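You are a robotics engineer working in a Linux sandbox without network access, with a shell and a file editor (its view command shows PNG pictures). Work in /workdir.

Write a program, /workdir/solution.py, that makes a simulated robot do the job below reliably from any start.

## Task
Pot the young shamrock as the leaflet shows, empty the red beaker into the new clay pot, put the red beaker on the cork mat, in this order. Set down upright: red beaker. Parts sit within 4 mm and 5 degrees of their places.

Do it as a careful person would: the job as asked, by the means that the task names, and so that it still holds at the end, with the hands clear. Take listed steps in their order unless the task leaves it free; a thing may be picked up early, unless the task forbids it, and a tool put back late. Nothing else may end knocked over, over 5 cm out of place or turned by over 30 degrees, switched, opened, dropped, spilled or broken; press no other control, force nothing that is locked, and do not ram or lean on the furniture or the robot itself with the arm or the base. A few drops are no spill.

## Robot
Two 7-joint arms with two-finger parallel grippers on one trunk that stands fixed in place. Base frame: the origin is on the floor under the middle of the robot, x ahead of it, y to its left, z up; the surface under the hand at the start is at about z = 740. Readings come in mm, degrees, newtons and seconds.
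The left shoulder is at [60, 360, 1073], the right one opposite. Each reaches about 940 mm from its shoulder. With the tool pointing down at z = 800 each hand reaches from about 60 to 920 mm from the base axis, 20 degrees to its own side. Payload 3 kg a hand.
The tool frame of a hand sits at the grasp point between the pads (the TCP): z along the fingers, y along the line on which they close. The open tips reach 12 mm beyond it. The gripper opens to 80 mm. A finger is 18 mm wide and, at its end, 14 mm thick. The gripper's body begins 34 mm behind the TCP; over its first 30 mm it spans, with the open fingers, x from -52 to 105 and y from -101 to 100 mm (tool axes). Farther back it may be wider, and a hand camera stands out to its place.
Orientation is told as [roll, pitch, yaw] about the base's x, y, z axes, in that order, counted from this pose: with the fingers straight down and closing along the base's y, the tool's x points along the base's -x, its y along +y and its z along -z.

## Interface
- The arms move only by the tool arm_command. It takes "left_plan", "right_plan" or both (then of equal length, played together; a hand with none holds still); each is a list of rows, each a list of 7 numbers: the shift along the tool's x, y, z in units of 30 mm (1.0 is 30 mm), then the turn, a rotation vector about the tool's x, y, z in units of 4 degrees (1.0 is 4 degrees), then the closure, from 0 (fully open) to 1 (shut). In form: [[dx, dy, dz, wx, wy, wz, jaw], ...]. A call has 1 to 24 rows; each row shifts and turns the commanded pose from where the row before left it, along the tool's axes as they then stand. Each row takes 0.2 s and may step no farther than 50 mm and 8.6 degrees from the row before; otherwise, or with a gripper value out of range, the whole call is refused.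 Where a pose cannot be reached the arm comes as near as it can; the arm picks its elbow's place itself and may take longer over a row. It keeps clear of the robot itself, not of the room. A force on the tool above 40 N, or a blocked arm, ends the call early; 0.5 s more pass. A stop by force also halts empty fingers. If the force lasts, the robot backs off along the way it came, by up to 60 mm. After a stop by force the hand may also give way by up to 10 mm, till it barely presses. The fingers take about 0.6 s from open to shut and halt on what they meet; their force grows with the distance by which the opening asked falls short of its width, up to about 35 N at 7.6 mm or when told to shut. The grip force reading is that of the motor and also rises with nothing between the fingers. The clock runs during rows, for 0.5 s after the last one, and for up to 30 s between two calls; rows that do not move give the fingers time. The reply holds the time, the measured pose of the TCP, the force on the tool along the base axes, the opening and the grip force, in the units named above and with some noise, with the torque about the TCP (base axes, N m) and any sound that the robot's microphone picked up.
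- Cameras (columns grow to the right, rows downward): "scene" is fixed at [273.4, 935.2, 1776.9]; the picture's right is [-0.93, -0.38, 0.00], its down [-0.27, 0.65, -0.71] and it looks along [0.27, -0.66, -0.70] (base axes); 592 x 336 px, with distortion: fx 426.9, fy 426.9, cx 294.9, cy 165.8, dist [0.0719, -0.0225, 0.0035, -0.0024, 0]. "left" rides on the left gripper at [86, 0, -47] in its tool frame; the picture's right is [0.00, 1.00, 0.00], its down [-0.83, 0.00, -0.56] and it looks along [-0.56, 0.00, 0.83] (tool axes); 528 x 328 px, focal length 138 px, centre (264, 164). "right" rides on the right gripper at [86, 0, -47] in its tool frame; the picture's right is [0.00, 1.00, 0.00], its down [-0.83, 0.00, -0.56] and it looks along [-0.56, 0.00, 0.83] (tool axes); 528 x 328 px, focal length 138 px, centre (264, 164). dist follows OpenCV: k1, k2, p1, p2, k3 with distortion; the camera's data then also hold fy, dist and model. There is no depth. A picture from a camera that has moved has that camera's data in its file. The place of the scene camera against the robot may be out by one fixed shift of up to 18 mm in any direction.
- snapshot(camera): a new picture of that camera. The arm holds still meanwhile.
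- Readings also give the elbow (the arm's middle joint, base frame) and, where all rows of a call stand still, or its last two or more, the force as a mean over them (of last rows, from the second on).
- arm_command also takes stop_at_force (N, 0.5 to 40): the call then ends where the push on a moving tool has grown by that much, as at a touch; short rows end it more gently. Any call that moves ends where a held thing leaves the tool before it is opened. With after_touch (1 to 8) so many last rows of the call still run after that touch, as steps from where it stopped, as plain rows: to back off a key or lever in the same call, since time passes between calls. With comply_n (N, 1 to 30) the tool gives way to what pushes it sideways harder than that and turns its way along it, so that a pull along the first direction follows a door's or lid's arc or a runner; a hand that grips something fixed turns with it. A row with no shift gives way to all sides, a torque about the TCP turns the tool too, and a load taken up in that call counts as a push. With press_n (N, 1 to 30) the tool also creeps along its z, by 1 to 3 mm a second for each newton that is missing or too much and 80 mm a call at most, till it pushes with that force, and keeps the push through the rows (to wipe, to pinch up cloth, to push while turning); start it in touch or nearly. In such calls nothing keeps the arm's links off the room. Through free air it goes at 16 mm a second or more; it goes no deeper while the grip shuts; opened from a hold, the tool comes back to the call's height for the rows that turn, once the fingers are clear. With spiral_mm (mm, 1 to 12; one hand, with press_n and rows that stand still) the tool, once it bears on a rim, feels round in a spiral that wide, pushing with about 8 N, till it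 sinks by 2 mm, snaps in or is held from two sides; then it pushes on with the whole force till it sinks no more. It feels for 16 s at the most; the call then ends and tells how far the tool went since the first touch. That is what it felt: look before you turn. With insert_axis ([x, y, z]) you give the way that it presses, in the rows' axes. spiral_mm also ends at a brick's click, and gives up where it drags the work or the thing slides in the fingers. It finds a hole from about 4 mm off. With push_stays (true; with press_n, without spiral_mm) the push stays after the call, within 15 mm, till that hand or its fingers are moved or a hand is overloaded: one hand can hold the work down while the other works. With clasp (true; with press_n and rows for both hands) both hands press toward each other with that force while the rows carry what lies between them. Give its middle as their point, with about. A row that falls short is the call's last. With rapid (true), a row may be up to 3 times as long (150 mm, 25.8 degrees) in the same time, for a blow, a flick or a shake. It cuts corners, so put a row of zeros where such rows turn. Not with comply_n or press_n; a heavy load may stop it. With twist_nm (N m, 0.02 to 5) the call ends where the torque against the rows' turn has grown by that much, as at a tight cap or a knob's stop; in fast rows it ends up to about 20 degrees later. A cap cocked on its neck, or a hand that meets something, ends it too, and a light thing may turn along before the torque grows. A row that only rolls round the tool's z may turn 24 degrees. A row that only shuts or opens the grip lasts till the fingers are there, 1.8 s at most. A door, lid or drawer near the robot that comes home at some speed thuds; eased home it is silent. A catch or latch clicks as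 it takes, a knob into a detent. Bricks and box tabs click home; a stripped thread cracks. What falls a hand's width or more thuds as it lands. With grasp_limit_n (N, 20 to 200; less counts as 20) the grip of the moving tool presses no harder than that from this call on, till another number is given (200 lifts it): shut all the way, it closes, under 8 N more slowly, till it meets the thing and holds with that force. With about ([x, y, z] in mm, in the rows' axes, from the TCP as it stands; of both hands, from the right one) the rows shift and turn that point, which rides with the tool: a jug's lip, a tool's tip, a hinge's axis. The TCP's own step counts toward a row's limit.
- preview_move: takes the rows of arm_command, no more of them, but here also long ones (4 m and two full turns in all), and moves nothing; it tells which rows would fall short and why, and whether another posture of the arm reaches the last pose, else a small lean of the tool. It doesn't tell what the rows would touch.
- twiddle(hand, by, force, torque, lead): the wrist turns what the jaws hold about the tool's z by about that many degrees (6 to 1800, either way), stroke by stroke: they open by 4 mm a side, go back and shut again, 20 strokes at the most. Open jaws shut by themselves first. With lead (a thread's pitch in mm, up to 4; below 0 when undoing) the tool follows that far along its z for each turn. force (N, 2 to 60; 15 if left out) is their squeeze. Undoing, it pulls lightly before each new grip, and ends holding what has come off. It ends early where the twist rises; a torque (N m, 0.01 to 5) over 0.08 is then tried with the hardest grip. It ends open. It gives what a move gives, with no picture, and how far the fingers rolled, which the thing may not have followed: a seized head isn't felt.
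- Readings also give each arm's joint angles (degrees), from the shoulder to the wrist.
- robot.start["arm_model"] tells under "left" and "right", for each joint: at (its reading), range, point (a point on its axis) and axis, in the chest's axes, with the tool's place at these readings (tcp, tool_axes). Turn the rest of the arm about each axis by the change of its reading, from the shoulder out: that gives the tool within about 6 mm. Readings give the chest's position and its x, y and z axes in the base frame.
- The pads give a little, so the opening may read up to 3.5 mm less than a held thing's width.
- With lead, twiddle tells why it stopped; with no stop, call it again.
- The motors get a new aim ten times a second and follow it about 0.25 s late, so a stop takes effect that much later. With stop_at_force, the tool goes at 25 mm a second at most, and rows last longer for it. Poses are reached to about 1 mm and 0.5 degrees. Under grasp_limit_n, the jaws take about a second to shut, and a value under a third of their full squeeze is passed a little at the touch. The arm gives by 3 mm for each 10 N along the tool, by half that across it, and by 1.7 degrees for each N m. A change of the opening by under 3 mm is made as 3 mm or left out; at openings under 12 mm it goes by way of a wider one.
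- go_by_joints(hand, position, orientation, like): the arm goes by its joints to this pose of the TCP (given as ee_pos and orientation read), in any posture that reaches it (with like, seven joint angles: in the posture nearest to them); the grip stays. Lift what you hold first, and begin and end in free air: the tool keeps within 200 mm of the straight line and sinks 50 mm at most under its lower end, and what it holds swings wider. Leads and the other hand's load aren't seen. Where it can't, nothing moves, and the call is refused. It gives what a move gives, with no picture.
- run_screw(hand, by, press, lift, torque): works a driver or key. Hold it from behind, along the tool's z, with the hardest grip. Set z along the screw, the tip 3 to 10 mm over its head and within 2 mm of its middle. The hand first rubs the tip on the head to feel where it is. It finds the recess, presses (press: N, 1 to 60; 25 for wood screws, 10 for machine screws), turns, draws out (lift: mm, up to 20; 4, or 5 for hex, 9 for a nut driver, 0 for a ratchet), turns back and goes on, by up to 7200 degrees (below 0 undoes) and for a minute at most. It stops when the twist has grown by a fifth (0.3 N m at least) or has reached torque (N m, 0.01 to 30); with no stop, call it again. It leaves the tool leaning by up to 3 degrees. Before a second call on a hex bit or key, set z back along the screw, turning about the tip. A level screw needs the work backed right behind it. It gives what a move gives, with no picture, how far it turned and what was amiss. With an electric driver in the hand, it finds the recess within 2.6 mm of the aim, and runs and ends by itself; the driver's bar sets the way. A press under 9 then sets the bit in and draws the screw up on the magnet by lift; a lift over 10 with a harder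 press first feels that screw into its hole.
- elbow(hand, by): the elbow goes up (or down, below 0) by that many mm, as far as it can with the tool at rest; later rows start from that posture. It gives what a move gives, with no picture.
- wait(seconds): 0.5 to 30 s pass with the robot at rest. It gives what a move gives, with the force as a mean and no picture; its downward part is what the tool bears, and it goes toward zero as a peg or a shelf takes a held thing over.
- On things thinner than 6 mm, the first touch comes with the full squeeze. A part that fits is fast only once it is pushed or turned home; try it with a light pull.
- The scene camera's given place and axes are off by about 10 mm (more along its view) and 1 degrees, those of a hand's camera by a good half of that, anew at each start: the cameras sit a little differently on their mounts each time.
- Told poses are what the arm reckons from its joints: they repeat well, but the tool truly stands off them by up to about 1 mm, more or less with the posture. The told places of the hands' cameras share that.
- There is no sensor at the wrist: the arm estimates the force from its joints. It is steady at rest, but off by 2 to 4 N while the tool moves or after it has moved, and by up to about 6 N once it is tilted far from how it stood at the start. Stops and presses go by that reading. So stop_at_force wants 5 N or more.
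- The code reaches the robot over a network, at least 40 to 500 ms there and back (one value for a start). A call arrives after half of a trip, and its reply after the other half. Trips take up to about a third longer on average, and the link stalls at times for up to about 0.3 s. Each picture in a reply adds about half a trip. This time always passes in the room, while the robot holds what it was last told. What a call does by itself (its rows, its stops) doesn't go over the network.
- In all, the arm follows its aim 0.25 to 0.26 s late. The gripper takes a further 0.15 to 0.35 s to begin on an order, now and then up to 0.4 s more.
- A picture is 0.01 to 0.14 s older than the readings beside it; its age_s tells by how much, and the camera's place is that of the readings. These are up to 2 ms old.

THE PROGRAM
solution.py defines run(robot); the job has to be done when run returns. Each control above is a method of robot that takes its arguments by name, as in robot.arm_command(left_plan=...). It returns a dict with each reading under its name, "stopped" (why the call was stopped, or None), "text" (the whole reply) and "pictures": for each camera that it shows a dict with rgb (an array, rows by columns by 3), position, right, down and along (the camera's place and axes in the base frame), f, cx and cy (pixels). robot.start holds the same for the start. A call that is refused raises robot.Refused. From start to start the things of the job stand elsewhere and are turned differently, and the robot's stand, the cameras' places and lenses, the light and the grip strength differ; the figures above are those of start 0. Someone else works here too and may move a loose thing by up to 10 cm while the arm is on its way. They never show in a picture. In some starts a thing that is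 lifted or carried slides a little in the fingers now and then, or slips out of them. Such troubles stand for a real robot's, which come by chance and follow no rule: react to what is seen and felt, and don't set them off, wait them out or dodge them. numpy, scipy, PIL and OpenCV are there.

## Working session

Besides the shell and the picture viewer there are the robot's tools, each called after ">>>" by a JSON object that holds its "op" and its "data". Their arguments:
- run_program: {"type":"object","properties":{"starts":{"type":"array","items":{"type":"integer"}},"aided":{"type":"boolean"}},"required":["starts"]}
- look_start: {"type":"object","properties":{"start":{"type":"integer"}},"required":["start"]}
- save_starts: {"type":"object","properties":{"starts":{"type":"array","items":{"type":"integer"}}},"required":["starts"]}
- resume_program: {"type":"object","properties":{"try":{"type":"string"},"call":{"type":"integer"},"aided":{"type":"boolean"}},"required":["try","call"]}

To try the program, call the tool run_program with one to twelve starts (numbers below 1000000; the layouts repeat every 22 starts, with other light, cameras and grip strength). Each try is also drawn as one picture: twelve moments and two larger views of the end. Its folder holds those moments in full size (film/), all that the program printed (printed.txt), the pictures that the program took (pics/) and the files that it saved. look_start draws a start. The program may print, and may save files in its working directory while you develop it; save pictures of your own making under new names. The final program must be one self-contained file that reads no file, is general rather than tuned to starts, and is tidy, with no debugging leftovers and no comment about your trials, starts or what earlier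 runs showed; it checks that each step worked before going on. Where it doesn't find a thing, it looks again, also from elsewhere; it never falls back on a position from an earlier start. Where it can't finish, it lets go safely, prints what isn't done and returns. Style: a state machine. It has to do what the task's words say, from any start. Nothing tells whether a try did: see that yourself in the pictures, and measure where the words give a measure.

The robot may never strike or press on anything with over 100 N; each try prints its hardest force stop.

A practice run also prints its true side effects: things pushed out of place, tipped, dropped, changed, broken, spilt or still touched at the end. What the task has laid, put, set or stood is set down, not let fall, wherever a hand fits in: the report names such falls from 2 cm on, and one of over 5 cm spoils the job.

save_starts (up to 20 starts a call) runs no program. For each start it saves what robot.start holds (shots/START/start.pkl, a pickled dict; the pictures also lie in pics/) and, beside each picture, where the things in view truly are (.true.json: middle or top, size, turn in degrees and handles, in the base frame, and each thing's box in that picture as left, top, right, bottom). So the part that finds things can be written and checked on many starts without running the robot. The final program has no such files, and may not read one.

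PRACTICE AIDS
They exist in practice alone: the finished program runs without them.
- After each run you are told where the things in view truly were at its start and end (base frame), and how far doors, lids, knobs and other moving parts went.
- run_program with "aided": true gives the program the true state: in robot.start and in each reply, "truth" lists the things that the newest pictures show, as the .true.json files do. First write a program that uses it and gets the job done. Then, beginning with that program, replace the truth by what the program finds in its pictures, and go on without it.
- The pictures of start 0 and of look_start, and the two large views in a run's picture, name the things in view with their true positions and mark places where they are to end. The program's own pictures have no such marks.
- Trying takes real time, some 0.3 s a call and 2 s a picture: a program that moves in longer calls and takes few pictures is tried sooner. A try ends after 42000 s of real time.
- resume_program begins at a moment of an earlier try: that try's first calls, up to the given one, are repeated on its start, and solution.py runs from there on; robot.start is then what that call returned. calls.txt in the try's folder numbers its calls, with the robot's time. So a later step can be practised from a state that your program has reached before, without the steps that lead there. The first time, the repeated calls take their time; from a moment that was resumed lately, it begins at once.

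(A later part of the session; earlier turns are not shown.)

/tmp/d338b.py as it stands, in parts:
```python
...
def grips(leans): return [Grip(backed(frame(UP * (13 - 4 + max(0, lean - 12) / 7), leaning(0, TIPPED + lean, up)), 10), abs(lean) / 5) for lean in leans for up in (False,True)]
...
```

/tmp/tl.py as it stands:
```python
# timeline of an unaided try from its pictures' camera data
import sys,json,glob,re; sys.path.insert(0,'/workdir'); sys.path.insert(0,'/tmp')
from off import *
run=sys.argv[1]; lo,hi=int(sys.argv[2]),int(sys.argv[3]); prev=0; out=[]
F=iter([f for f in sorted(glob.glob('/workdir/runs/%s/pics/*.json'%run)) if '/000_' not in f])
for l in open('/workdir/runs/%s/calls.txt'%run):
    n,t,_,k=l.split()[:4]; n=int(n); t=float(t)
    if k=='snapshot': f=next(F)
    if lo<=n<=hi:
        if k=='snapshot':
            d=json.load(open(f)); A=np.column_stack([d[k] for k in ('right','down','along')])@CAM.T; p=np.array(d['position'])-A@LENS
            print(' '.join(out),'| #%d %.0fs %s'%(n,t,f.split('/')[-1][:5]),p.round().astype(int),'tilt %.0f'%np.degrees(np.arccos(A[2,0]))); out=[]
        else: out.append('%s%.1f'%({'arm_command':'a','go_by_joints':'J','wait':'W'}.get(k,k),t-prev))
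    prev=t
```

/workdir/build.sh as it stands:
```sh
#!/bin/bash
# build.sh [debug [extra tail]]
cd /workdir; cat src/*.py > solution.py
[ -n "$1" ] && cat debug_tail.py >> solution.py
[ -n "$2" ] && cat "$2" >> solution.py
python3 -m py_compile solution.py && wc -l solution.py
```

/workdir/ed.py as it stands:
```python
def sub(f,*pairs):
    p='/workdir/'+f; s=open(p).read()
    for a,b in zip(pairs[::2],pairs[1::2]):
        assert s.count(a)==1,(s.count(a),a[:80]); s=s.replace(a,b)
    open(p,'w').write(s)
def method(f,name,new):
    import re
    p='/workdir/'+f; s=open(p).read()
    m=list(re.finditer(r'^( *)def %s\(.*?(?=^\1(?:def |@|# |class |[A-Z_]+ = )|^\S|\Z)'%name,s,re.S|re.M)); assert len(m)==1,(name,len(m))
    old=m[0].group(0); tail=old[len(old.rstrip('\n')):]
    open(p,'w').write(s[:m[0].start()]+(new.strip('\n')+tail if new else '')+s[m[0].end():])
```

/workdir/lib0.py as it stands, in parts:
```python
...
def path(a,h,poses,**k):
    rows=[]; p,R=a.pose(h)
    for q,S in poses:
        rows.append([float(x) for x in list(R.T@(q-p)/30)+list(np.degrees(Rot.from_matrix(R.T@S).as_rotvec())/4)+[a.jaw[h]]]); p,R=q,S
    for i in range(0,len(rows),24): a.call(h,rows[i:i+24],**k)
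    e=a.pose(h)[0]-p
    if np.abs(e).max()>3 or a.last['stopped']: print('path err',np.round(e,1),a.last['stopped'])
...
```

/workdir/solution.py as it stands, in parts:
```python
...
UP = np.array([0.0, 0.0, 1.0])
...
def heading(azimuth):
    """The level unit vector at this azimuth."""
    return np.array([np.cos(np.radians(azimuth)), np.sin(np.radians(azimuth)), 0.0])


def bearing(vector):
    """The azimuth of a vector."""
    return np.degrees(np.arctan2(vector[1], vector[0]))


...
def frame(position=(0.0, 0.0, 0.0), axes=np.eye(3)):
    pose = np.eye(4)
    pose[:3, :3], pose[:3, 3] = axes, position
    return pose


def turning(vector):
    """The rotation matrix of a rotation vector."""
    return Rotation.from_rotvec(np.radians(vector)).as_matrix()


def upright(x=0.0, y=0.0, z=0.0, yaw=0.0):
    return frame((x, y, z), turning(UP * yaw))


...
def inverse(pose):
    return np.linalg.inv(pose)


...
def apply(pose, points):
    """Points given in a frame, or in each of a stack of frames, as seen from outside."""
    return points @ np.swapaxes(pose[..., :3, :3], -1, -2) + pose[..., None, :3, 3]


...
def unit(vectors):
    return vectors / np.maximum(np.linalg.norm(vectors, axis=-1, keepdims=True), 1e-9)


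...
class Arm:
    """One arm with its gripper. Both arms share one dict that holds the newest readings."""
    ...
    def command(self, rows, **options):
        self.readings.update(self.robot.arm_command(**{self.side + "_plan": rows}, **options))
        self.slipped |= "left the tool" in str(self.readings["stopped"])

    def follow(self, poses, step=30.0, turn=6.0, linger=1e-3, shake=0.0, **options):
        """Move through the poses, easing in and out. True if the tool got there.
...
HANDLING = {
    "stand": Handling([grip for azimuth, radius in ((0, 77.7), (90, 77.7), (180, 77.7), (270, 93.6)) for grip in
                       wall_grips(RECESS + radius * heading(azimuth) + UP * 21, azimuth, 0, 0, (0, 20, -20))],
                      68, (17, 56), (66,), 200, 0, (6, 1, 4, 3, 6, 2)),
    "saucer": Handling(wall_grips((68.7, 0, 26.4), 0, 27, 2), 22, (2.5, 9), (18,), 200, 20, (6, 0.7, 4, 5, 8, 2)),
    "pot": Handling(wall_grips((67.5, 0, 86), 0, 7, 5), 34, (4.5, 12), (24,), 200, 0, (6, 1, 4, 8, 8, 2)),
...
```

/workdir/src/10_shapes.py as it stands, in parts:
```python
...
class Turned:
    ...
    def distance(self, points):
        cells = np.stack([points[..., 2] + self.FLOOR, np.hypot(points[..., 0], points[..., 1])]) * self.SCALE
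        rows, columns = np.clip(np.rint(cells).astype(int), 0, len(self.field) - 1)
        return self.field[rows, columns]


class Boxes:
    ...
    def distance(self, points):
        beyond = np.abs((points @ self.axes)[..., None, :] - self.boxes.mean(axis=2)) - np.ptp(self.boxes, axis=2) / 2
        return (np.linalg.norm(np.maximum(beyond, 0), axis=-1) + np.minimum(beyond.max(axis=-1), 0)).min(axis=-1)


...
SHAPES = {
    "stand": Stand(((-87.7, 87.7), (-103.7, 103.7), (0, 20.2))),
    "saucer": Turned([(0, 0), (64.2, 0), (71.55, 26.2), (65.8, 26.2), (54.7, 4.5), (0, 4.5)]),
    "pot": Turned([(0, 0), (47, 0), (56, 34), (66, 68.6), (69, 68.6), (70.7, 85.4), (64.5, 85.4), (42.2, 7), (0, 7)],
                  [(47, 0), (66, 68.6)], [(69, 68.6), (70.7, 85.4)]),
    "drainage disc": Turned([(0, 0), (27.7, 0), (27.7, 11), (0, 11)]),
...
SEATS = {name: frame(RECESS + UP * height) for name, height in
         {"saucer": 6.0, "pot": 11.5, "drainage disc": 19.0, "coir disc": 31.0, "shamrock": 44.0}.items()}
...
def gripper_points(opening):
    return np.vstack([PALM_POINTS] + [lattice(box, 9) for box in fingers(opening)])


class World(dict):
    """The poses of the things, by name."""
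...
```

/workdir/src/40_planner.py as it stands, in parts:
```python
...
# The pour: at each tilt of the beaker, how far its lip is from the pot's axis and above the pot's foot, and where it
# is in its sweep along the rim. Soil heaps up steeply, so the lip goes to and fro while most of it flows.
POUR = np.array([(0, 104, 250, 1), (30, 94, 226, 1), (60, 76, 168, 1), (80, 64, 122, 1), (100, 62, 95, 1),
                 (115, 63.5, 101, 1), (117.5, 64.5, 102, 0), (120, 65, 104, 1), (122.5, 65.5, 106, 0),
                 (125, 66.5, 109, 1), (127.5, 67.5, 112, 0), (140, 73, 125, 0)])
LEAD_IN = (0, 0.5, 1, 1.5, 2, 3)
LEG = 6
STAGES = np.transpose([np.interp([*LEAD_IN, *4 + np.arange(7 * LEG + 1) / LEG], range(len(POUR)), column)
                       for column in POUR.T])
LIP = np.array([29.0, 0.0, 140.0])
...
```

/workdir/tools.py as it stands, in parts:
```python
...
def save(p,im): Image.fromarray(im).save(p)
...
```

View /workdir/tmp/a.png

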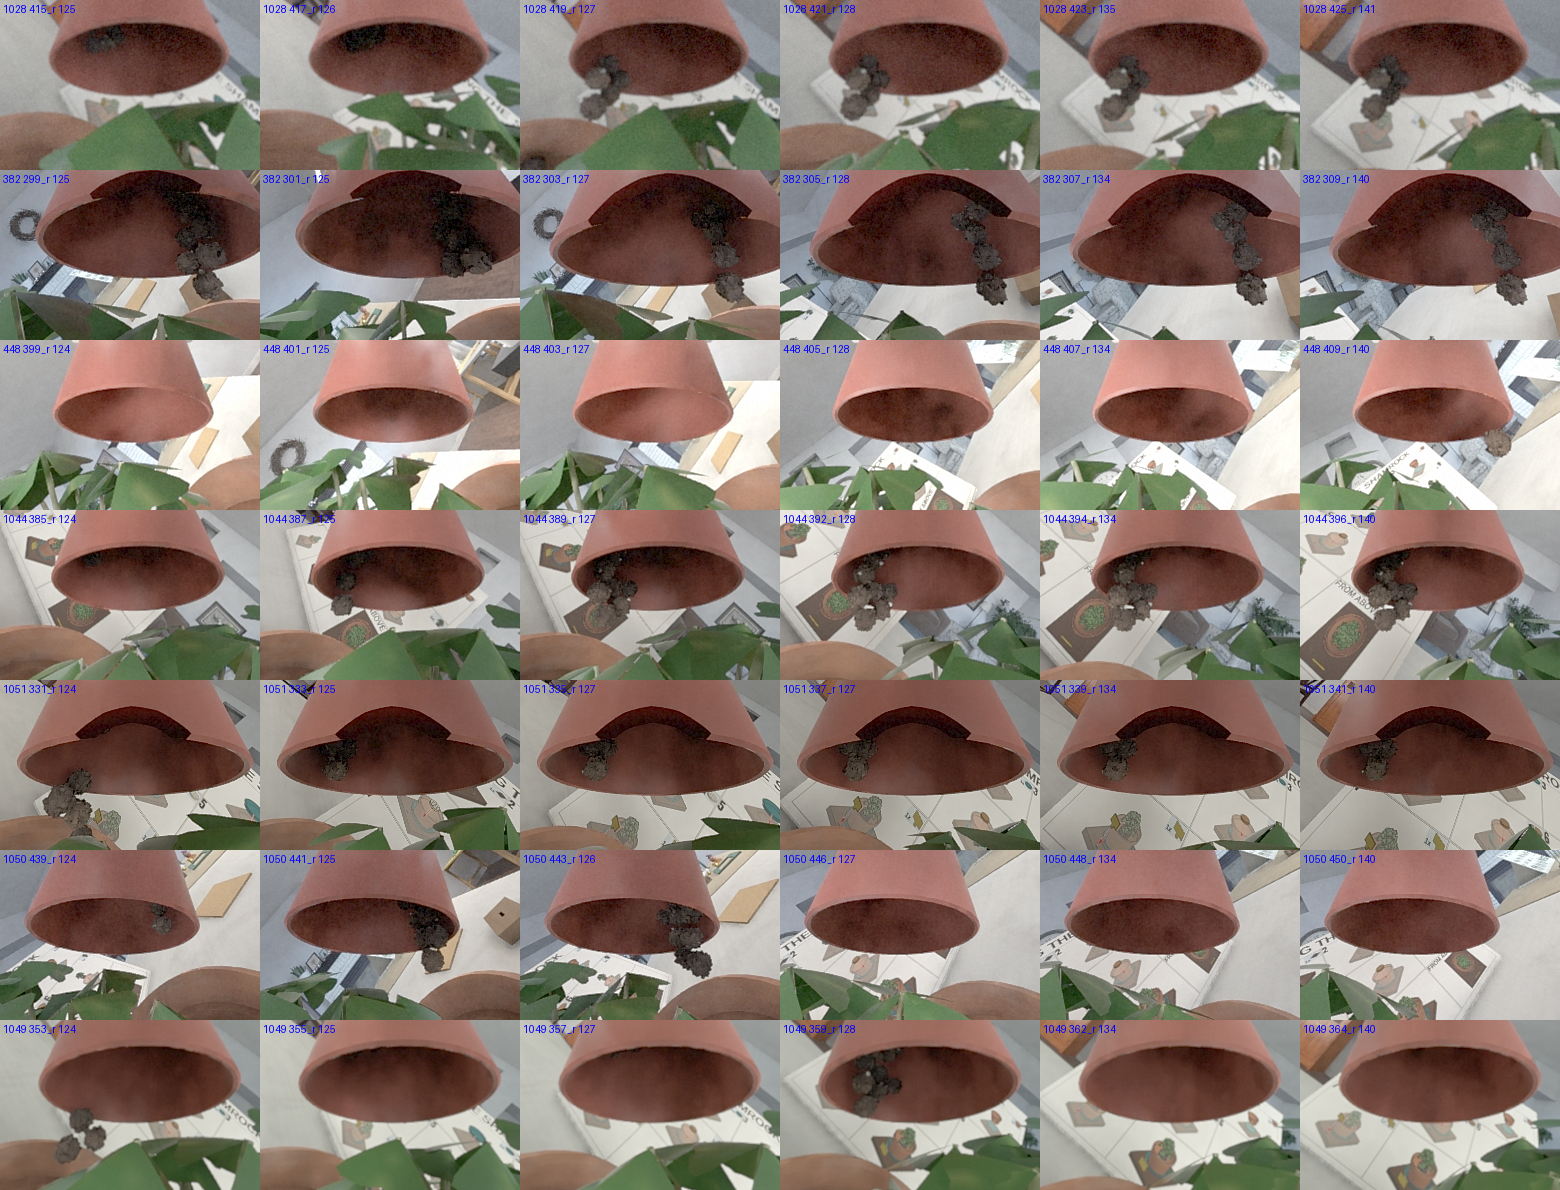

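```bash
cd /workdir; cp solution.py tmp/clean_150.py; python3 /tmp/tl.py 150_start1044 300 376 | grep "tilt 1[234]"; sed -n '/^class Arm/,/    def follow/p' src/20_arm.py; sed -n '/    def swing/,$p' src/20_arm.py
```

```text
a3.2 | #313 634s 355_r [ 719 -148  917] tilt 120
a3.3 | #336 683s 379_r [821  15 918] tilt 120
a3.3 | #338 687s 381_r [850   8 921] tilt 122
a3.2 | #340 690s 383_r [875  -5 922] tilt 123
a3.2 | #342 694s 385_r [849   7 924] tilt 124
a3.3 | #344 697s 387_r [821  11 928] tilt 125
a3.3 | #346 701s 389_r [848   5 929] tilt 127
a3.3 | #348 704s 392_r [874  -7 932] tilt 128
a3.2 | #350 708s 394_r [869 -11 943] tilt 134
a3.2 | #352 711s 396_r [866 -14 952] tilt 140
class Arm:
    """One arm with its gripper. Both arms share one dict that holds the newest readings."""

    def __init__(self, robot, side, readings):
        self.robot, self.side, self.readings = robot, side, readings
        self.chain = Chain(readings["arm_model"][side], readings["chest position"], readings["chest axes"])
        self.outward = np.sign(self.chain.shoulder[1])
        self.closure, self.slipped, self.daring = 0.0, False, False

    def read(self, name):
        return self.readings[self.side + "_" + name]

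    @property
    def pose(self):
        axes = Rotation.from_euler("xyz", self.read("orientation"), degrees=True).as_matrix() @ POINTING_DOWN
        return frame(self.read("ee_pos"), axes)

    @property
    def joints(self):
        return np.radians(self.read("joint angles"))

    @property
    def opening(self):
        return self.read("opening")

    @property
    def caution(self):
        """The share of its margins that a plan keeps: with a thing in hand or as a last resort, a tight way will do."""
        return 0.3 if self.closure == 1 or self.daring else 1.0

    def command(self, rows, **options):
        self.readings.update(self.robot.arm_command(**{self.side + "_plan": rows}, **options))
        self.slipped |= "left the tool" in str(self.readings["stopped"])

    def follow(self, poses, step=30.0, turn=6.0, linger=1e-3, shake=0.0, **options):
    def swing(self, pose, joints):
        """Go by the joints to a pose, in the posture nearest to the given one. True if the tool got there."""
        angles = Rotation.from_matrix(pose[:3, :3] @ POINTING_DOWN).as_euler("xyz", degrees=True)
        try:
            self.readings.update(self.robot.go_by_joints(hand=self.side, position=place_of(pose).tolist(),
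                                                         orientation=angles.tolist(),
                                                         like=np.degrees(joints).tolist()))
        except self.robot.Refused:
            return False
        distance, angle = apart(self.pose, pose)
        return distance < 8 and angle < 4

    def set_jaws(self, opening, **options):
        self.closure = float(np.clip(1 - opening / 80, 0.0, 1.0))
        self.command([[0.0] * 6 + [self.closure]], **options)
        self.slipped = False
```

```bash
cd /workdir; cat > /tmp/x_w.py <<'E'


def run(robot):
    R = dict(robot.start)
    side = SIDE
    try:
        arm = Arm(robot, side, R)
    except Exception as e:
        print('keys', list(R), e); raise
    arm.closure = 1.0
    def snap(tag):
        p = robot.snapshot(camera=side)["pictures"][side]
        from PIL import Image, ImageDraw
        im = Image.fromarray(p['rgb']).rotate(180).crop((134, 120, 394, 290))
        im = Image.fromarray((255 * (np.array(im) / 255) ** .55).astype(np.uint8))
        ImageDraw.Draw(im).text((3, 3), tag, fill=(0, 0, 255)); tiles.append(im)
        W = Image.new('RGB', (6 * 260, 170 * ((len(tiles) + 5) // 6)))
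        for k, t in enumerate(tiles): W.paste(t, (k % 6 * 260, k // 6 * 170))
        W.save('wake.png')
    tiles = []
    held = inverse(HANDLING['beaker'].grips[0].tool)
    home = arm.pose
    B = home @ held
    down = bearing(-UP @ B[:3, :3])
    lip = apply(B, np.array([29 * heading(down) + UP * 140]))[0]
    level = unit(np.cross(UP, B[:3, 2]))
    def tip(deg):
        return frame(lip, turning(level * deg)) @ frame(-lip) @ home
    def roll(deg):
        return B @ upright(yaw=deg) @ inverse(held)
    def shake(vec, n=12, **o):
        vec = np.array(vec, float) / 30
        rows = [[*vec, 0, 0, 0, 1]] + [[*(2 * vec * (-1) ** k), 0, 0, 0, 1] for k in range(1, n)] + [[*(vec * (-1) ** n), 0, 0, 0, 1]]
        arm.command(rows, **o); arm.follow([home])
    snap('start')
    for a in ACTS:
        eval(a); snap(a)
E
cat > xw.sh <<'E'
#!/bin/bash
cat src/*.py > solution.py; echo "SIDE='$1'; ACTS=$2" >> solution.py; cat /tmp/x_w.py >> solution.py
E
chmod +x xw.sh; ./xw.sh right "['robot.wait(seconds=3)','shake((4.5,0,0))','shake((0,0,5))','arm.follow([roll(12),roll(-12),home],turn=4)','shake((10,0,0))','arm.follow([tip(-20)],turn=3)','arm.follow([home],turn=3)','shake((4.5,0,0))']"; grep -n "resume\|arm_model" mkresume.py | head
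```

```text
1:# mkresume.py run view first_todo -> prints tail that restores the job's state
16:    robot.start.setdefault('arm_model',MODEL); robot.start.setdefault('chest position',[0,0,1072.9]); robot.start.setdefault('chest axes',np.eye(3).tolist())
```

>>> {"op": "resume_program", "data": {"try": "150_start1044", "call": 351}}

```text
start 1044: the program ran to its end; ended at 745 s after 21 calls; force stops 0; side effects: rp beaker tipped; rp beaker is still touched; picture: runs/152_start1044/film.png
truly, at the start (base frame, mm): wooden pot stand middle [811.0, -81.0, 750.0], turned -161.0 degrees; yellow name label middle [648.0, -86.0, 769.0], turned -95.0 degrees; glazed saucer middle [614.0, 257.0, 753.0], turned -95.0 degrees; new clay pot middle [815.0, 276.0, 783.0], turned 168.0 degrees; drainage disc middle [599.0, 392.0, 746.0], turned 75.0 degrees; coir disc middle [842.0, 442.0, 747.0], turned 24.0 degrees; young shamrock middle [781.0, -320.0, 763.0], turned 138.0 degrees; red beaker middle [557.0, -79.0, 810.0], turned -76.0 degrees; cork mat top [616.0, -222.0, 745.0], turned -95.0 degrees; cork mat middle [616.0, -222.0, 743.0], turned -95.0 degrees; first young leaf tuft middle [755.0, -307.0, 830.0], turned to 0.0 degrees (shut -45.0, open 60.0); little label block middle [648.0, -86.0, 750.0], turned -95.0 degrees; second young leaf tuft middle [763.0, -341.0, 834.0], turned to 0.0 degrees (shut -45.0, open 60.0); fifth young leaf tuft middle [785.0, -293.0, 834.0], turned to 0.0 degrees (shut -45.0, open 60.0)
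truly, at the end (base frame, mm): wooden pot stand middle [811.0, -81.0, 750.0], turned -161.0 degrees; yellow name label middle [783.0, 2.0, 769.0], turned -161.0 degrees; glazed saucer middle [816.0, -97.0, 759.0], turned -154.0 degrees; new clay pot middle [816.0, -96.0, 795.0], turned 68.0 degrees; drainage disc middle [817.0, -95.0, 765.0], turned 24.0 degrees; coir disc middle [816.0, -96.0, 777.0], turned 91.0 degrees; young shamrock middle [816.0, -95.0, 807.0], turned 150.0 degrees; red beaker middle [868.0, -15.0, 949.0], turned 53.0 degrees; cork mat top [616.0, -222.0, 745.0], turned -95.0 degrees; fourth young leaf tuft middle [841.0, -85.0, 879.0], turned to 0.0 degrees (shut -45.0, open 60.0); fifth young leaf tuft middle [814.0, -69.0, 878.0], turned to -0.5 degrees (shut -45.0, open 60.0); third young leaf tuft middle [834.0, -114.0, 882.0], turned to 0.0 degrees (shut -45.0, open 60.0); first young leaf tuft middle [788.0, -88.0, 874.0], turned to -0.6 degrees (shut -45.0, open 60.0); second young leaf tuft middle [803.0, -119.0, 878.0], turned to -0.6 degrees (shut -45.0, open 60.0); leaflet middle [1056.0, 126.0, 873.0], turned -94.0 degrees; little label block middle [648.0, -86.0, 750.0], turned -95.0 degrees
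truly, parts that move: first young leaf tuft turns from -45 (shut) to 60 (open) degrees: 0 at the start, -3.8 to 0.7 on the way, -0.6 at the end; second young leaf tuft turns from -45 (shut) to 60 (open) degrees: 0 at the start, -20.4 to 0 on the way, -0.6 at the end; fifth young leaf tuft turns from -45 (shut) to 60 (open) degrees: 0 at the start, -35.3 to 0 on the way, -0.5 at the end; fourth young leaf tuft turns from -45 (shut) to 60 (open) degrees: 0 at the start, 0 to 0.1 on the way, 0 at the end; third young leaf tuft turns from -45 (shut) to 60 (open) degrees: 0 at the start, 0 to 0 on the way, 0 at the end
```

View /workdir/runs/152_start1044/wake.png

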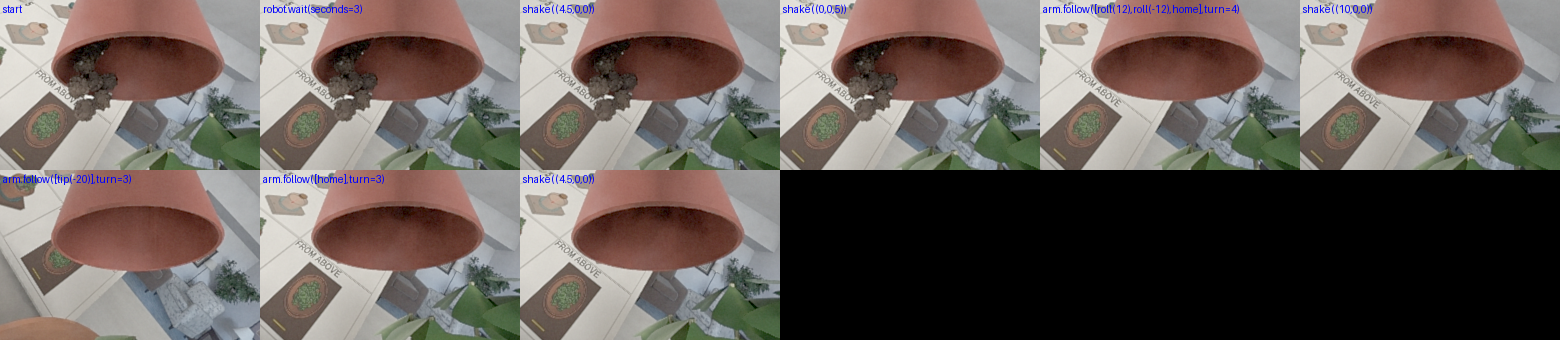

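```bash
cd /workdir; ./xw.sh right "['arm.follow([tip(-%d)],turn=3)'%a for a in (6,12,18,22,26,30)]+['arm.follow([home],turn=3)']+['arm.follow([tip(%d)],turn=3)'%a for a in (2,4,6,8)]"
```

```text
(no output)
```

>>> {"op": "resume_program", "data": {"try": "150_start1044", "call": 351}}

```text
start 1044: the program ran to its end; ended at 736 s after 23 calls; force stops 0; side effects: rp beaker tipped; rp beaker is still touched; picture: runs/153_start1044/film.png
truly, at the start (base frame, mm): wooden pot stand middle [811.0, -81.0, 750.0], turned -161.0 degrees; yellow name label middle [648.0, -86.0, 769.0], turned -95.0 degrees; glazed saucer middle [614.0, 257.0, 753.0], turned -95.0 degrees; new clay pot middle [815.0, 276.0, 783.0], turned 168.0 degrees; drainage disc middle [599.0, 392.0, 746.0], turned 75.0 degrees; coir disc middle [842.0, 442.0, 747.0], turned 24.0 degrees; young shamrock middle [781.0, -320.0, 763.0], turned 138.0 degrees; red beaker middle [557.0, -79.0, 810.0], turned -76.0 degrees; cork mat top [616.0, -222.0, 745.0], turned -95.0 degrees; cork mat middle [616.0, -222.0, 743.0], turned -95.0 degrees; first young leaf tuft middle [755.0, -307.0, 830.0], turned to 0.0 degrees (shut -45.0, open 60.0); little label block middle [648.0, -86.0, 750.0], turned -95.0 degrees; second young leaf tuft middle [763.0, -341.0, 834.0], turned to 0.0 degrees (shut -45.0, open 60.0); fifth young leaf tuft middle [785.0, -293.0, 834.0], turned to 0.0 degrees (shut -45.0, open 60.0)
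truly, at the end (base frame, mm): wooden pot stand middle [811.0, -81.0, 750.0], turned -161.0 degrees; yellow name label middle [783.0, 2.0, 769.0], turned -161.0 degrees; glazed saucer middle [816.0, -97.0, 759.0], turned -154.0 degrees; new clay pot middle [816.0, -96.0, 795.0], turned 68.0 degrees; young shamrock middle [816.0, -95.0, 807.0], turned 150.0 degrees; red beaker middle [863.0, -23.0, 952.0], turned 53.0 degrees; cork mat top [616.0, -222.0, 745.0], turned -95.0 degrees; fourth young leaf tuft middle [841.0, -85.0, 879.0], turned to 0.0 degrees (shut -45.0, open 60.0); fifth young leaf tuft middle [814.0, -69.0, 878.0], turned to -0.5 degrees (shut -45.0, open 60.0); third young leaf tuft middle [834.0, -114.0, 882.0], turned to 0.0 degrees (shut -45.0, open 60.0); first young leaf tuft middle [788.0, -88.0, 874.0], turned to -0.6 degrees (shut -45.0, open 60.0); second young leaf tuft middle [803.0, -119.0, 878.0], turned to -0.6 degrees (shut -45.0, open 60.0); leaflet middle [1056.0, 126.0, 873.0], turned -94.0 degrees; little label block middle [648.0, -86.0, 750.0], turned -95.0 degrees; cork mat middle [616.0, -222.0, 743.0], turned -95.0 degrees
truly, parts that move: first young leaf tuft turns from -45 (shut) to 60 (open) degrees: 0 at the start, -0.6 to 0 on the way, -0.6 at the end; second young leaf tuft turns from -45 (shut) to 60 (open) degrees: 0 at the start, -0.6 to 0 on the way, -0.6 at the end; fifth young leaf tuft turns from -45 (shut) to 60 (open) degrees: 0 at the start, -0.5 to 0 on the way, -0.5 at the end; fourth young leaf tuft turns from -45 (shut) to 60 (open) degrees: 0 at the start, 0 to 0 on the way, 0 at the end; third young leaf tuft turns from -45 (shut) to 60 (open) degrees: 0 at the start, 0 to 0 on the way, 0 at the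 end
```

```bash
cd /workdir; ./xw.sh right "['arm.follow([tip(%d)],turn=3)'%a for a in (1,2,3,4,6,8,10,13)]"
```

```text
(no output)
```

>>> {"op": "resume_program", "data": {"try": "150_start1044", "call": 351}}

```text
start 1044: the program ran to its end; ended at 725 s after 17 calls; force stops 0; side effects: rp beaker tipped; rp beaker is still touched; picture: runs/154_start1044/film.png
truly, at the start (base frame, mm): wooden pot stand middle [811.0, -81.0, 750.0], turned -161.0 degrees; yellow name label middle [648.0, -86.0, 769.0], turned -95.0 degrees; glazed saucer middle [614.0, 257.0, 753.0], turned -95.0 degrees; new clay pot middle [815.0, 276.0, 783.0], turned 168.0 degrees; drainage disc middle [599.0, 392.0, 746.0], turned 75.0 degrees; coir disc middle [842.0, 442.0, 747.0], turned 24.0 degrees; young shamrock middle [781.0, -320.0, 763.0], turned 138.0 degrees; red beaker middle [557.0, -79.0, 810.0], turned -76.0 degrees; cork mat top [616.0, -222.0, 745.0], turned -95.0 degrees; cork mat middle [616.0, -222.0, 743.0], turned -95.0 degrees; first young leaf tuft middle [755.0, -307.0, 830.0], turned to 0.0 degrees (shut -45.0, open 60.0); little label block middle [648.0, -86.0, 750.0], turned -95.0 degrees; second young leaf tuft middle [763.0, -341.0, 834.0], turned to 0.0 degrees (shut -45.0, open 60.0); fifth young leaf tuft middle [785.0, -293.0, 834.0], turned to 0.0 degrees (shut -45.0, open 60.0)
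truly, at the end (base frame, mm): wooden pot stand middle [811.0, -81.0, 750.0], turned -161.0 degrees; yellow name label middle [783.0, 2.0, 769.0], turned -161.0 degrees; glazed saucer middle [816.0, -97.0, 759.0], turned -154.0 degrees; new clay pot middle [816.0, -96.0, 795.0], turned 68.0 degrees; young shamrock middle [816.0, -95.0, 807.0], turned 150.0 degrees; red beaker middle [858.0, -28.0, 952.0], turned 53.0 degrees; cork mat top [616.0, -222.0, 745.0], turned -95.0 degrees; fifth young leaf tuft middle [814.0, -69.0, 879.0], turned to -1.0 degrees (shut -45.0, open 60.0); fourth young leaf tuft middle [838.0, -86.0, 881.0], turned to -3.8 degrees (shut -45.0, open 60.0); third young leaf tuft middle [834.0, -114.0, 882.0], turned to 0.0 degrees (shut -45.0, open 60.0); first young leaf tuft middle [788.0, -88.0, 874.0], turned to -0.6 degrees (shut -45.0, open 60.0); second young leaf tuft middle [803.0, -119.0, 878.0], turned to -0.6 degrees (shut -45.0, open 60.0); leaflet middle [1056.0, 126.0, 873.0], turned -94.0 degrees; little label block middle [648.0, -86.0, 750.0], turned -95.0 degrees; cork mat middle [616.0, -222.0, 743.0], turned -95.0 degrees
truly, parts that move: first young leaf tuft turns from -45 (shut) to 60 (open) degrees: 0 at the start, -0.6 to 0 on the way, -0.6 at the end; second young leaf tuft turns from -45 (shut) to 60 (open) degrees: 0 at the start, -0.6 to 0 on the way, -0.6 at the end; fifth young leaf tuft turns from -45 (shut) to 60 (open) degrees: 0 at the start, -1.1 to 0 on the way, -1 at the end; fourth young leaf tuft turns from -45 (shut) to 60 (open) degrees: 0 at the start, -3.8 to 0 on the way, -3.8 at the end; third young leaf tuft turns from -45 (shut) to 60 (open) degrees: 0 at the start, 0 to 0 on the way, 0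 at the end
```

```bash
cd /workdir; ./xw.sh right "['arm.follow([roll(%d)],turn=3)'%a for a in (3,6,9,12,0,-3,-6,-9,-12,0)]"
```

```text
(no output)
```

>>> {"op": "resume_program", "data": {"try": "150_start1044", "call": 351}}

```text
start 1044: the program ran to its end; ended at 731 s after 21 calls; force stops 0; side effects: rp beaker tipped; rp beaker is still touched; picture: runs/155_start1044/film.png
truly, at the start (base frame, mm): wooden pot stand middle [811.0, -81.0, 750.0], turned -161.0 degrees; yellow name label middle [648.0, -86.0, 769.0], turned -95.0 degrees; glazed saucer middle [614.0, 257.0, 753.0], turned -95.0 degrees; new clay pot middle [815.0, 276.0, 783.0], turned 168.0 degrees; drainage disc middle [599.0, 392.0, 746.0], turned 75.0 degrees; coir disc middle [842.0, 442.0, 747.0], turned 24.0 degrees; young shamrock middle [781.0, -320.0, 763.0], turned 138.0 degrees; red beaker middle [557.0, -79.0, 810.0], turned -76.0 degrees; cork mat top [616.0, -222.0, 745.0], turned -95.0 degrees; cork mat middle [616.0, -222.0, 743.0], turned -95.0 degrees; first young leaf tuft middle [755.0, -307.0, 830.0], turned to 0.0 degrees (shut -45.0, open 60.0); little label block middle [648.0, -86.0, 750.0], turned -95.0 degrees; second young leaf tuft middle [763.0, -341.0, 834.0], turned to 0.0 degrees (shut -45.0, open 60.0); fifth young leaf tuft middle [785.0, -293.0, 834.0], turned to 0.0 degrees (shut -45.0, open 60.0)
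truly, at the end (base frame, mm): wooden pot stand middle [811.0, -81.0, 750.0], turned -161.0 degrees; yellow name label middle [783.0, 2.0, 769.0], turned -161.0 degrees; glazed saucer middle [816.0, -97.0, 759.0], turned -154.0 degrees; new clay pot middle [816.0, -96.0, 795.0], turned 68.0 degrees; young shamrock middle [816.0, -95.0, 807.0], turned 150.0 degrees; red beaker middle [868.0, -15.0, 949.0], turned 53.0 degrees; cork mat top [616.0, -222.0, 745.0], turned -95.0 degrees; fourth young leaf tuft middle [841.0, -85.0, 879.0], turned to 0.0 degrees (shut -45.0, open 60.0); fifth young leaf tuft middle [814.0, -69.0, 878.0], turned to -0.5 degrees (shut -45.0, open 60.0); third young leaf tuft middle [834.0, -114.0, 882.0], turned to 0.0 degrees (shut -45.0, open 60.0); first young leaf tuft middle [788.0, -88.0, 874.0], turned to -0.6 degrees (shut -45.0, open 60.0); second young leaf tuft middle [803.0, -119.0, 878.0], turned to -0.6 degrees (shut -45.0, open 60.0); leaflet middle [1056.0, 126.0, 873.0], turned -94.0 degrees; little label block middle [648.0, -86.0, 750.0], turned -95.0 degrees; cork mat middle [616.0, -222.0, 743.0], turned -95.0 degrees
truly, parts that move: first young leaf tuft turns from -45 (shut) to 60 (open) degrees: 0 at the start, -0.6 to 0 on the way, -0.6 at the end; second young leaf tuft turns from -45 (shut) to 60 (open) degrees: 0 at the start, -0.6 to 0 on the way, -0.6 at the end; fifth young leaf tuft turns from -45 (shut) to 60 (open) degrees: 0 at the start, -0.5 to 0 on the way, -0.5 at the end; fourth young leaf tuft turns from -45 (shut) to 60 (open) degrees: 0 at the start, 0 to 0 on the way, 0 at the end; third young leaf tuft turns from -45 (shut) to 60 (open) degrees: 0 at the start, 0 to 0 on the way, 0 at the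 end
```

```bash
cd /workdir; python3 - <<'E'
from PIL import Image
import glob
ims=[Image.open(f) for f in sorted(glob.glob('runs/15[345]_start1044/wake.png'))]
W=Image.new('RGB',(1560,sum(i.height for i in ims))); y=0
for i in ims: W.paste(i,(0,y)); y+=i.height
W.save('tmp/a.png')
E
```

```text
(no output)
```

View /workdir/tmp/a.png

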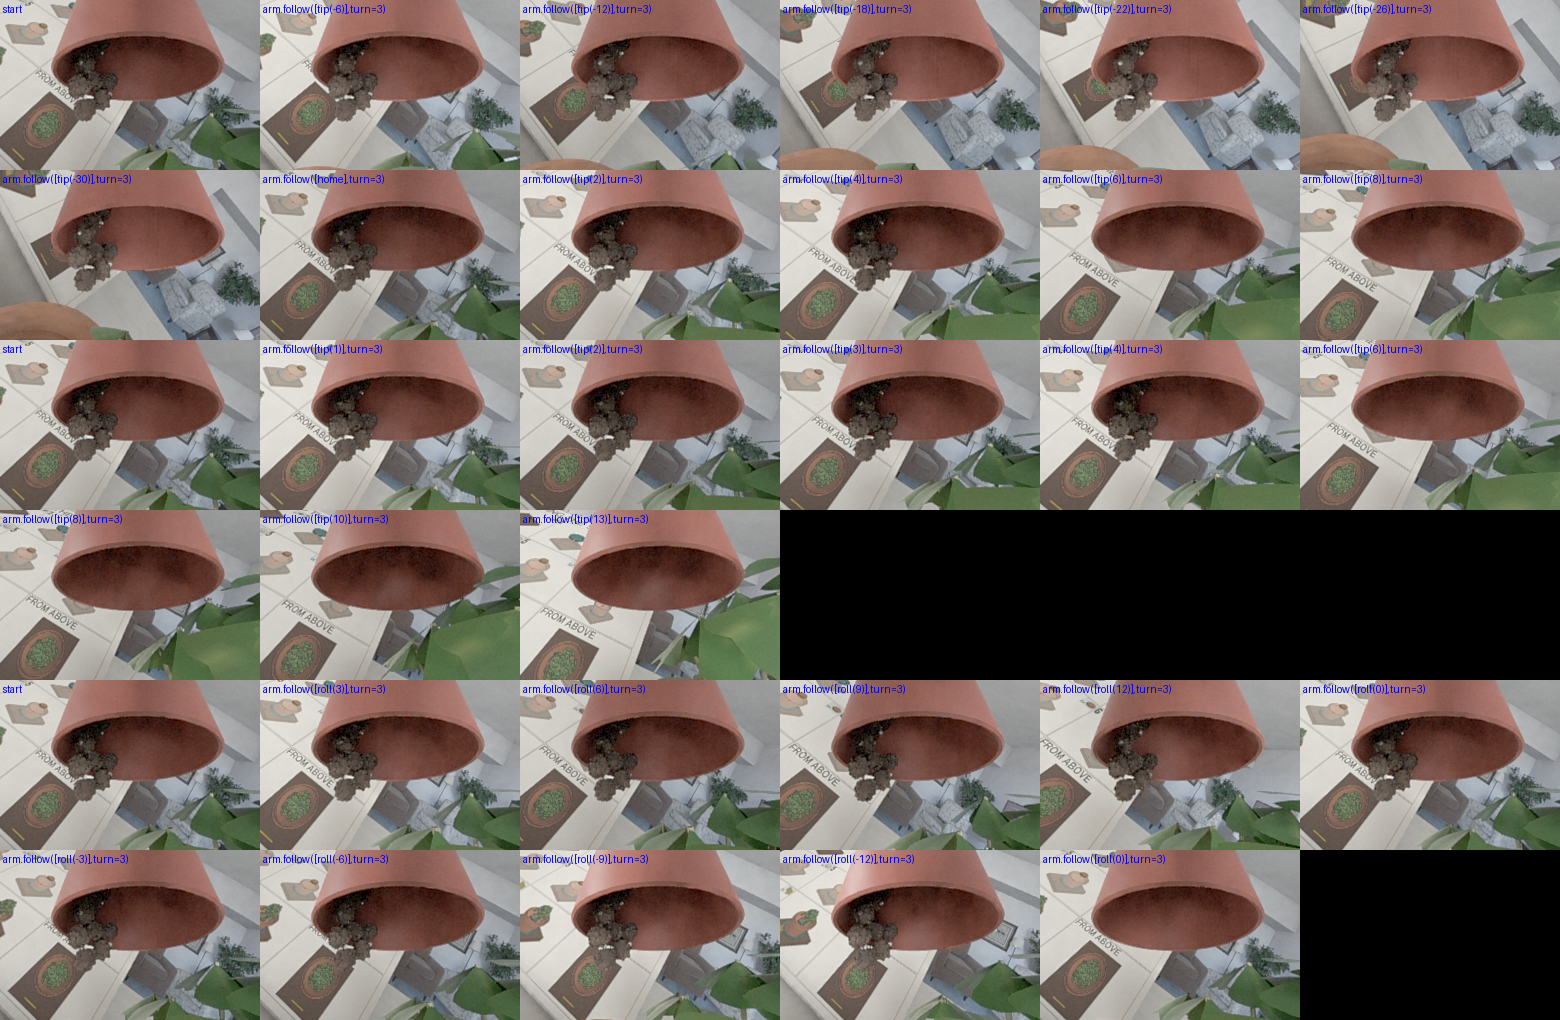

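```bash
cd /workdir; ./build.sh; grep -n "FOLIAGE\|\"pot\"" src/10_shapes.py src/30_eyes.py | head; sed -n '/"pot":/,/"drainage/p' src/10_shapes.py | head -12; cat > /tmp/g1.py <<'E'
import sys; sys.path.insert(0,'/workdir')
from show import *
W=World({'shamrock':upright(0,0,SEATS['shamrock'][2,3]-SEATS['pot'][2,3],0)}); P=World({'pot':upright(0,0,0,0)})
grip=HANDLING['beaker'].grips[0].tool
def stage(side,tilt,radius,height,skew):
    s=np.sign(side); return upright(-radius,0,height,-skew*s)@frame(axes=turning((0,tilt,0)))@upright(*-LIP,side)
G=gripper_points(58)
for tilt,r,h,sk in [(127.5,67.5,112,9),(140,73,125,9),(146,73,125,9),(150,73,125,9),(153,73,125,9),(150,73,135,9),(150,73,135,15),(150,73,135,20),(150,71,135,20),(150,71,140,15),(150,71,140,20),(150,71,145,15),(150,71,150,9),(150,73,145,9),(152,71,145,20),(155,71,145,20),(155,71,150,25)]:
    o=[]
    for side in (90,60):
        g=[(W.distance(apply(upright(yaw=a)@stage(side,tilt,r,h,sk),SHAPES['beaker'].skin),table=False).min(),W.distance(apply(upright(yaw=a)@stage(side,tilt,r,h,sk)@grip,G),table=False).min(),P.distance(apply(stage(side,tilt,r,h,sk)@grip,G),table=False).min()) for a in range(0,360,30)]
        o.append('side %d beaker %.0f hand %.0f hand-pot %.0f'%(side,*np.min(g,0)))
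    print(tilt,r,h,sk,*o)
E
python3 /tmp/g1.py
```

```text
1826 solution.py
src/10_shapes.py:64:    "pot": Turned([(0, 0), (47, 0), (56, 34), (66, 68.6), (69, 68.6), (70.7, 85.4), (64.5, 85.4), (42.2, 7), (0, 7)],
src/10_shapes.py:82:         {"saucer": 6.0, "pot": 11.5, "drainage disc": 19.0, "coir disc": 31.0, "shamrock": 44.0}.items()}
src/30_eyes.py:10:    "pot": ((21, 37), (0.38, 9.0), ANY),
src/30_eyes.py:26:TONES = {"stand": {"wood": 1}, "saucer": {"glaze": 1}, "pot": {"pot": 1, "lit clay": 1, "leaflet": -0.5},
src/30_eyes.py:33:    "pot": ([("pot", 10), ("pot", 45), ("pot", 84)], [0]),
src/30_eyes.py:58:FOLIAGE = (43.1, 43.4, 46.0, 49.2, 44.6, 36.5, 39.9, 44.7, 44.6, 46.8, 49.2, 47.0, 42.3, 37.9, 41.2, 41.6, 42.9, 44.0,
src/30_eyes.py:62:LOWEST_LEAF, FOLIAGE_HEIGHT, FOLIAGE_EYE = 38.0, 80.0, 240.0
src/30_eyes.py:344:    known = np.fft.rfft(FOLIAGE)[:len(FOLIAGE) // 2] * 2 / len(FOLIAGE)
src/30_eyes.py:345:    circles = np.array([ring(radius, FOLIAGE_HEIGHT, 180) for radius in np.arange(28.25, 58.0, 0.5)])
    "pot": Turned([(0, 0), (47, 0), (56, 34), (66, 68.6), (69, 68.6), (70.7, 85.4), (64.5, 85.4), (42.2, 7), (0, 7)],
                  [(47, 0), (66, 68.6)], [(69, 68.6), (70.7, 85.4)]),
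    "drainage disc": Turned([(0, 0), (27.7, 0), (27.7, 11), (0, 11)]),
         {"saucer": 6.0, "pot": 11.5, "drainage disc": 19.0, "coir disc": 31.0, "shamrock": 44.0}.items()}
SEATS["label"] = frame(SLOT - UP * 14)
LABEL_RISE = 7.0

# The gripper in its tool frame: housing, connector, camera and the camera's stalk.
PALM = [((-20, 20), (-100, 100), (-60, -34)), ((-28, 28), (-102, 102), (-155, -60)),
        ((-52, -28), (-16, 16), (-80, -44)), ((72, 114), (-16, 16), (-82, -50)), ((28, 72), (-5, 5), (-98, -72))]
PALM_POINTS = np.vstack([lattice(box, 11 if box[2][1] > -55 else 22) for box in PALM])
LENS, GAZE = np.array([86.0, 0.0, -47.0]), np.array([-0.5633, 0.0, 0.8262])
127.5 67.5 112 9 side 90 beaker 12 hand 14 hand-pot 10 side 60 beaker 12 hand 14 hand-pot 32
140 73 125 9 side 90 beaker 15 hand 17 hand-pot 14 side 60 beaker 14 hand 12 hand-pot 32
146 73 125 9 side 90 beaker 8 hand 15 hand-pot 10 side 60 beaker 9 hand 8 hand-pot 26
150 73 125 9 side 90 beaker 4 hand 16 hand-pot 8 side 60 beaker 5 hand 4 hand-pot 22
153 73 125 9 side 90 beaker 2 hand 16 hand-pot 7 side 60 beaker 2 hand 2 hand-pot 18
150 73 135 9 side 90 beaker 12 hand 17 hand-pot 18 side 60 beaker 12 hand 10 hand-pot 32
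150 73 135 15 side 90 beaker 12 hand 23 hand-pot 19 side 60 beaker 12 hand 16 hand-pot 32
150 73 135 20 side 90 beaker 11 hand 29 hand-pot 22 side 60 beaker 12 hand 22 hand-pot 32
150 71 135 20 side 90 beaker 10 hand 28 hand-pot 21 side 60 beaker 10 hand 21 hand-pot 32
150 71 140 15 side 90 beaker 15 hand 24 hand-pot 24 side 60 beaker 15 hand 19 hand-pot 37
150 71 140 20 side 90 beaker 14 hand 29 hand-pot 26 side 60 beaker 14 hand 24 hand-pot 37
150 71 145 15 side 90 beaker 19 hand 26 hand-pot 29 side 60 beaker 19 hand 21 hand-pot 42
150 71 150 9 side 90 beaker 25 hand 22 hand-pot 33 side 60 beaker 25 hand 18 hand-pot 46
150 73 145 9 side 90 beaker 21 hand 21 hand-pot 28 side 60 beaker 21 hand 15 hand-pot 42
152 71 145 20 side 90 beaker 17 hand 31 hand-pot 29 side 60 beaker 17 hand 25 hand-pot 40
155 71 145 20 side 90 beaker 15 hand 30 hand-pot 28 side 60 beaker 14 hand 23 hand-pot 37
155 71 150 25 side 90 beaker 18 hand 36 hand-pot 34 side 60 beaker 18 hand 30 hand-pot 43
```

```bash
cd /workdir; cat /tmp/pl1.py | head -50; python3 - <<'E'
import sys; sys.path.insert(0,'/workdir')
from ed import *
sub('src/40_planner.py','''# is in its sweep along the rim. Soil heaps up steeply, so the lip goes to and fro while most of it flows.''',
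'''# is in its sweep along the rim. Soil heaps up steeply, so the lip goes to and fro while most of it flows; the last
# crumbs lock together and only slide off a very steep wall.''',
'''(127.5, 67.5, 112, 0), (140, 73, 125, 0)])''','''(127.5, 67.5, 112, 0), (140, 72, 125, 0), (152, 72, 141, 0)])''',
'''np.arange(7 * LEG + 1)''','''np.arange(8 * LEG + 1)''')
E
./build.sh
```

```text
exec(open('/tmp/pl.py').read())
for n in map(int,sys.argv[1:]):
    W=full(n); arms=arms_of(n); G=ground_of(W); s='%d '%n; t0=time.time()
    if not workable(arms,W,W['stand']):
        T=plan_stand(arms,W,G)
        if T: g=T.goals[0,0]; s+='STAND %s %.0fmm %.0fdeg '%(T.arm.side[0],*apart(g,W['stand'])); W['stand']=g
        else: s+='STAND NONE '
        s+='(%.0fs) '%(time.time()-t0)
    todo=list(SEATS)+['soil','beaker']
    for i,name in enumerate(todo):
        t0=time.time(); thing='beaker' if name=='soil' else name
        goal=W['stand']@SEATS[name] if name in SEATS else shifted(W['mat'],UP*5.6)
        goals=pourings(W) if name=='soil' else seatings(name,goal)
        s+=name[:4]+':'
        for _ in range(6):
            T=plan_step(arms,thing,goals,W,G,[k for k in todo[i:][::-1] if k not in('soil','label')])
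            if not T: s+='NONE'; break
            gi=[k for k,g in enumerate(HANDLING[T.name].grips) if np.allclose(g.tool,T.grip)]
            s+='%s%d=%.0f'%(T.arm.side[0],gi[0],T.cost)
            if T.goals is goals:
                if name=='soil':
                    c,q,_=assess_goals(T.arm,'beaker',goals,T.grip,W); c+=posture_change(q,T.joints)
                    k=next(k for k in np.argsort(c) if deliver(T.arm,T.joints,'beaker',T.start,goals[k],T.grip,W)); s+=str(POURS[k]).replace(' ','')
                break
            W[T.name]=T.goals[0,0]; s+='[%s>%d,%d]'%(T.name[:2],*place_of(W[T.name])[:2])
        s+=' '+('(%.0fs) '%(time.time()-t0) if time.time()-t0>8 else '')
        if name!='soil': W[name]=goal
    print(s,flush=True)
1827 solution.py
```

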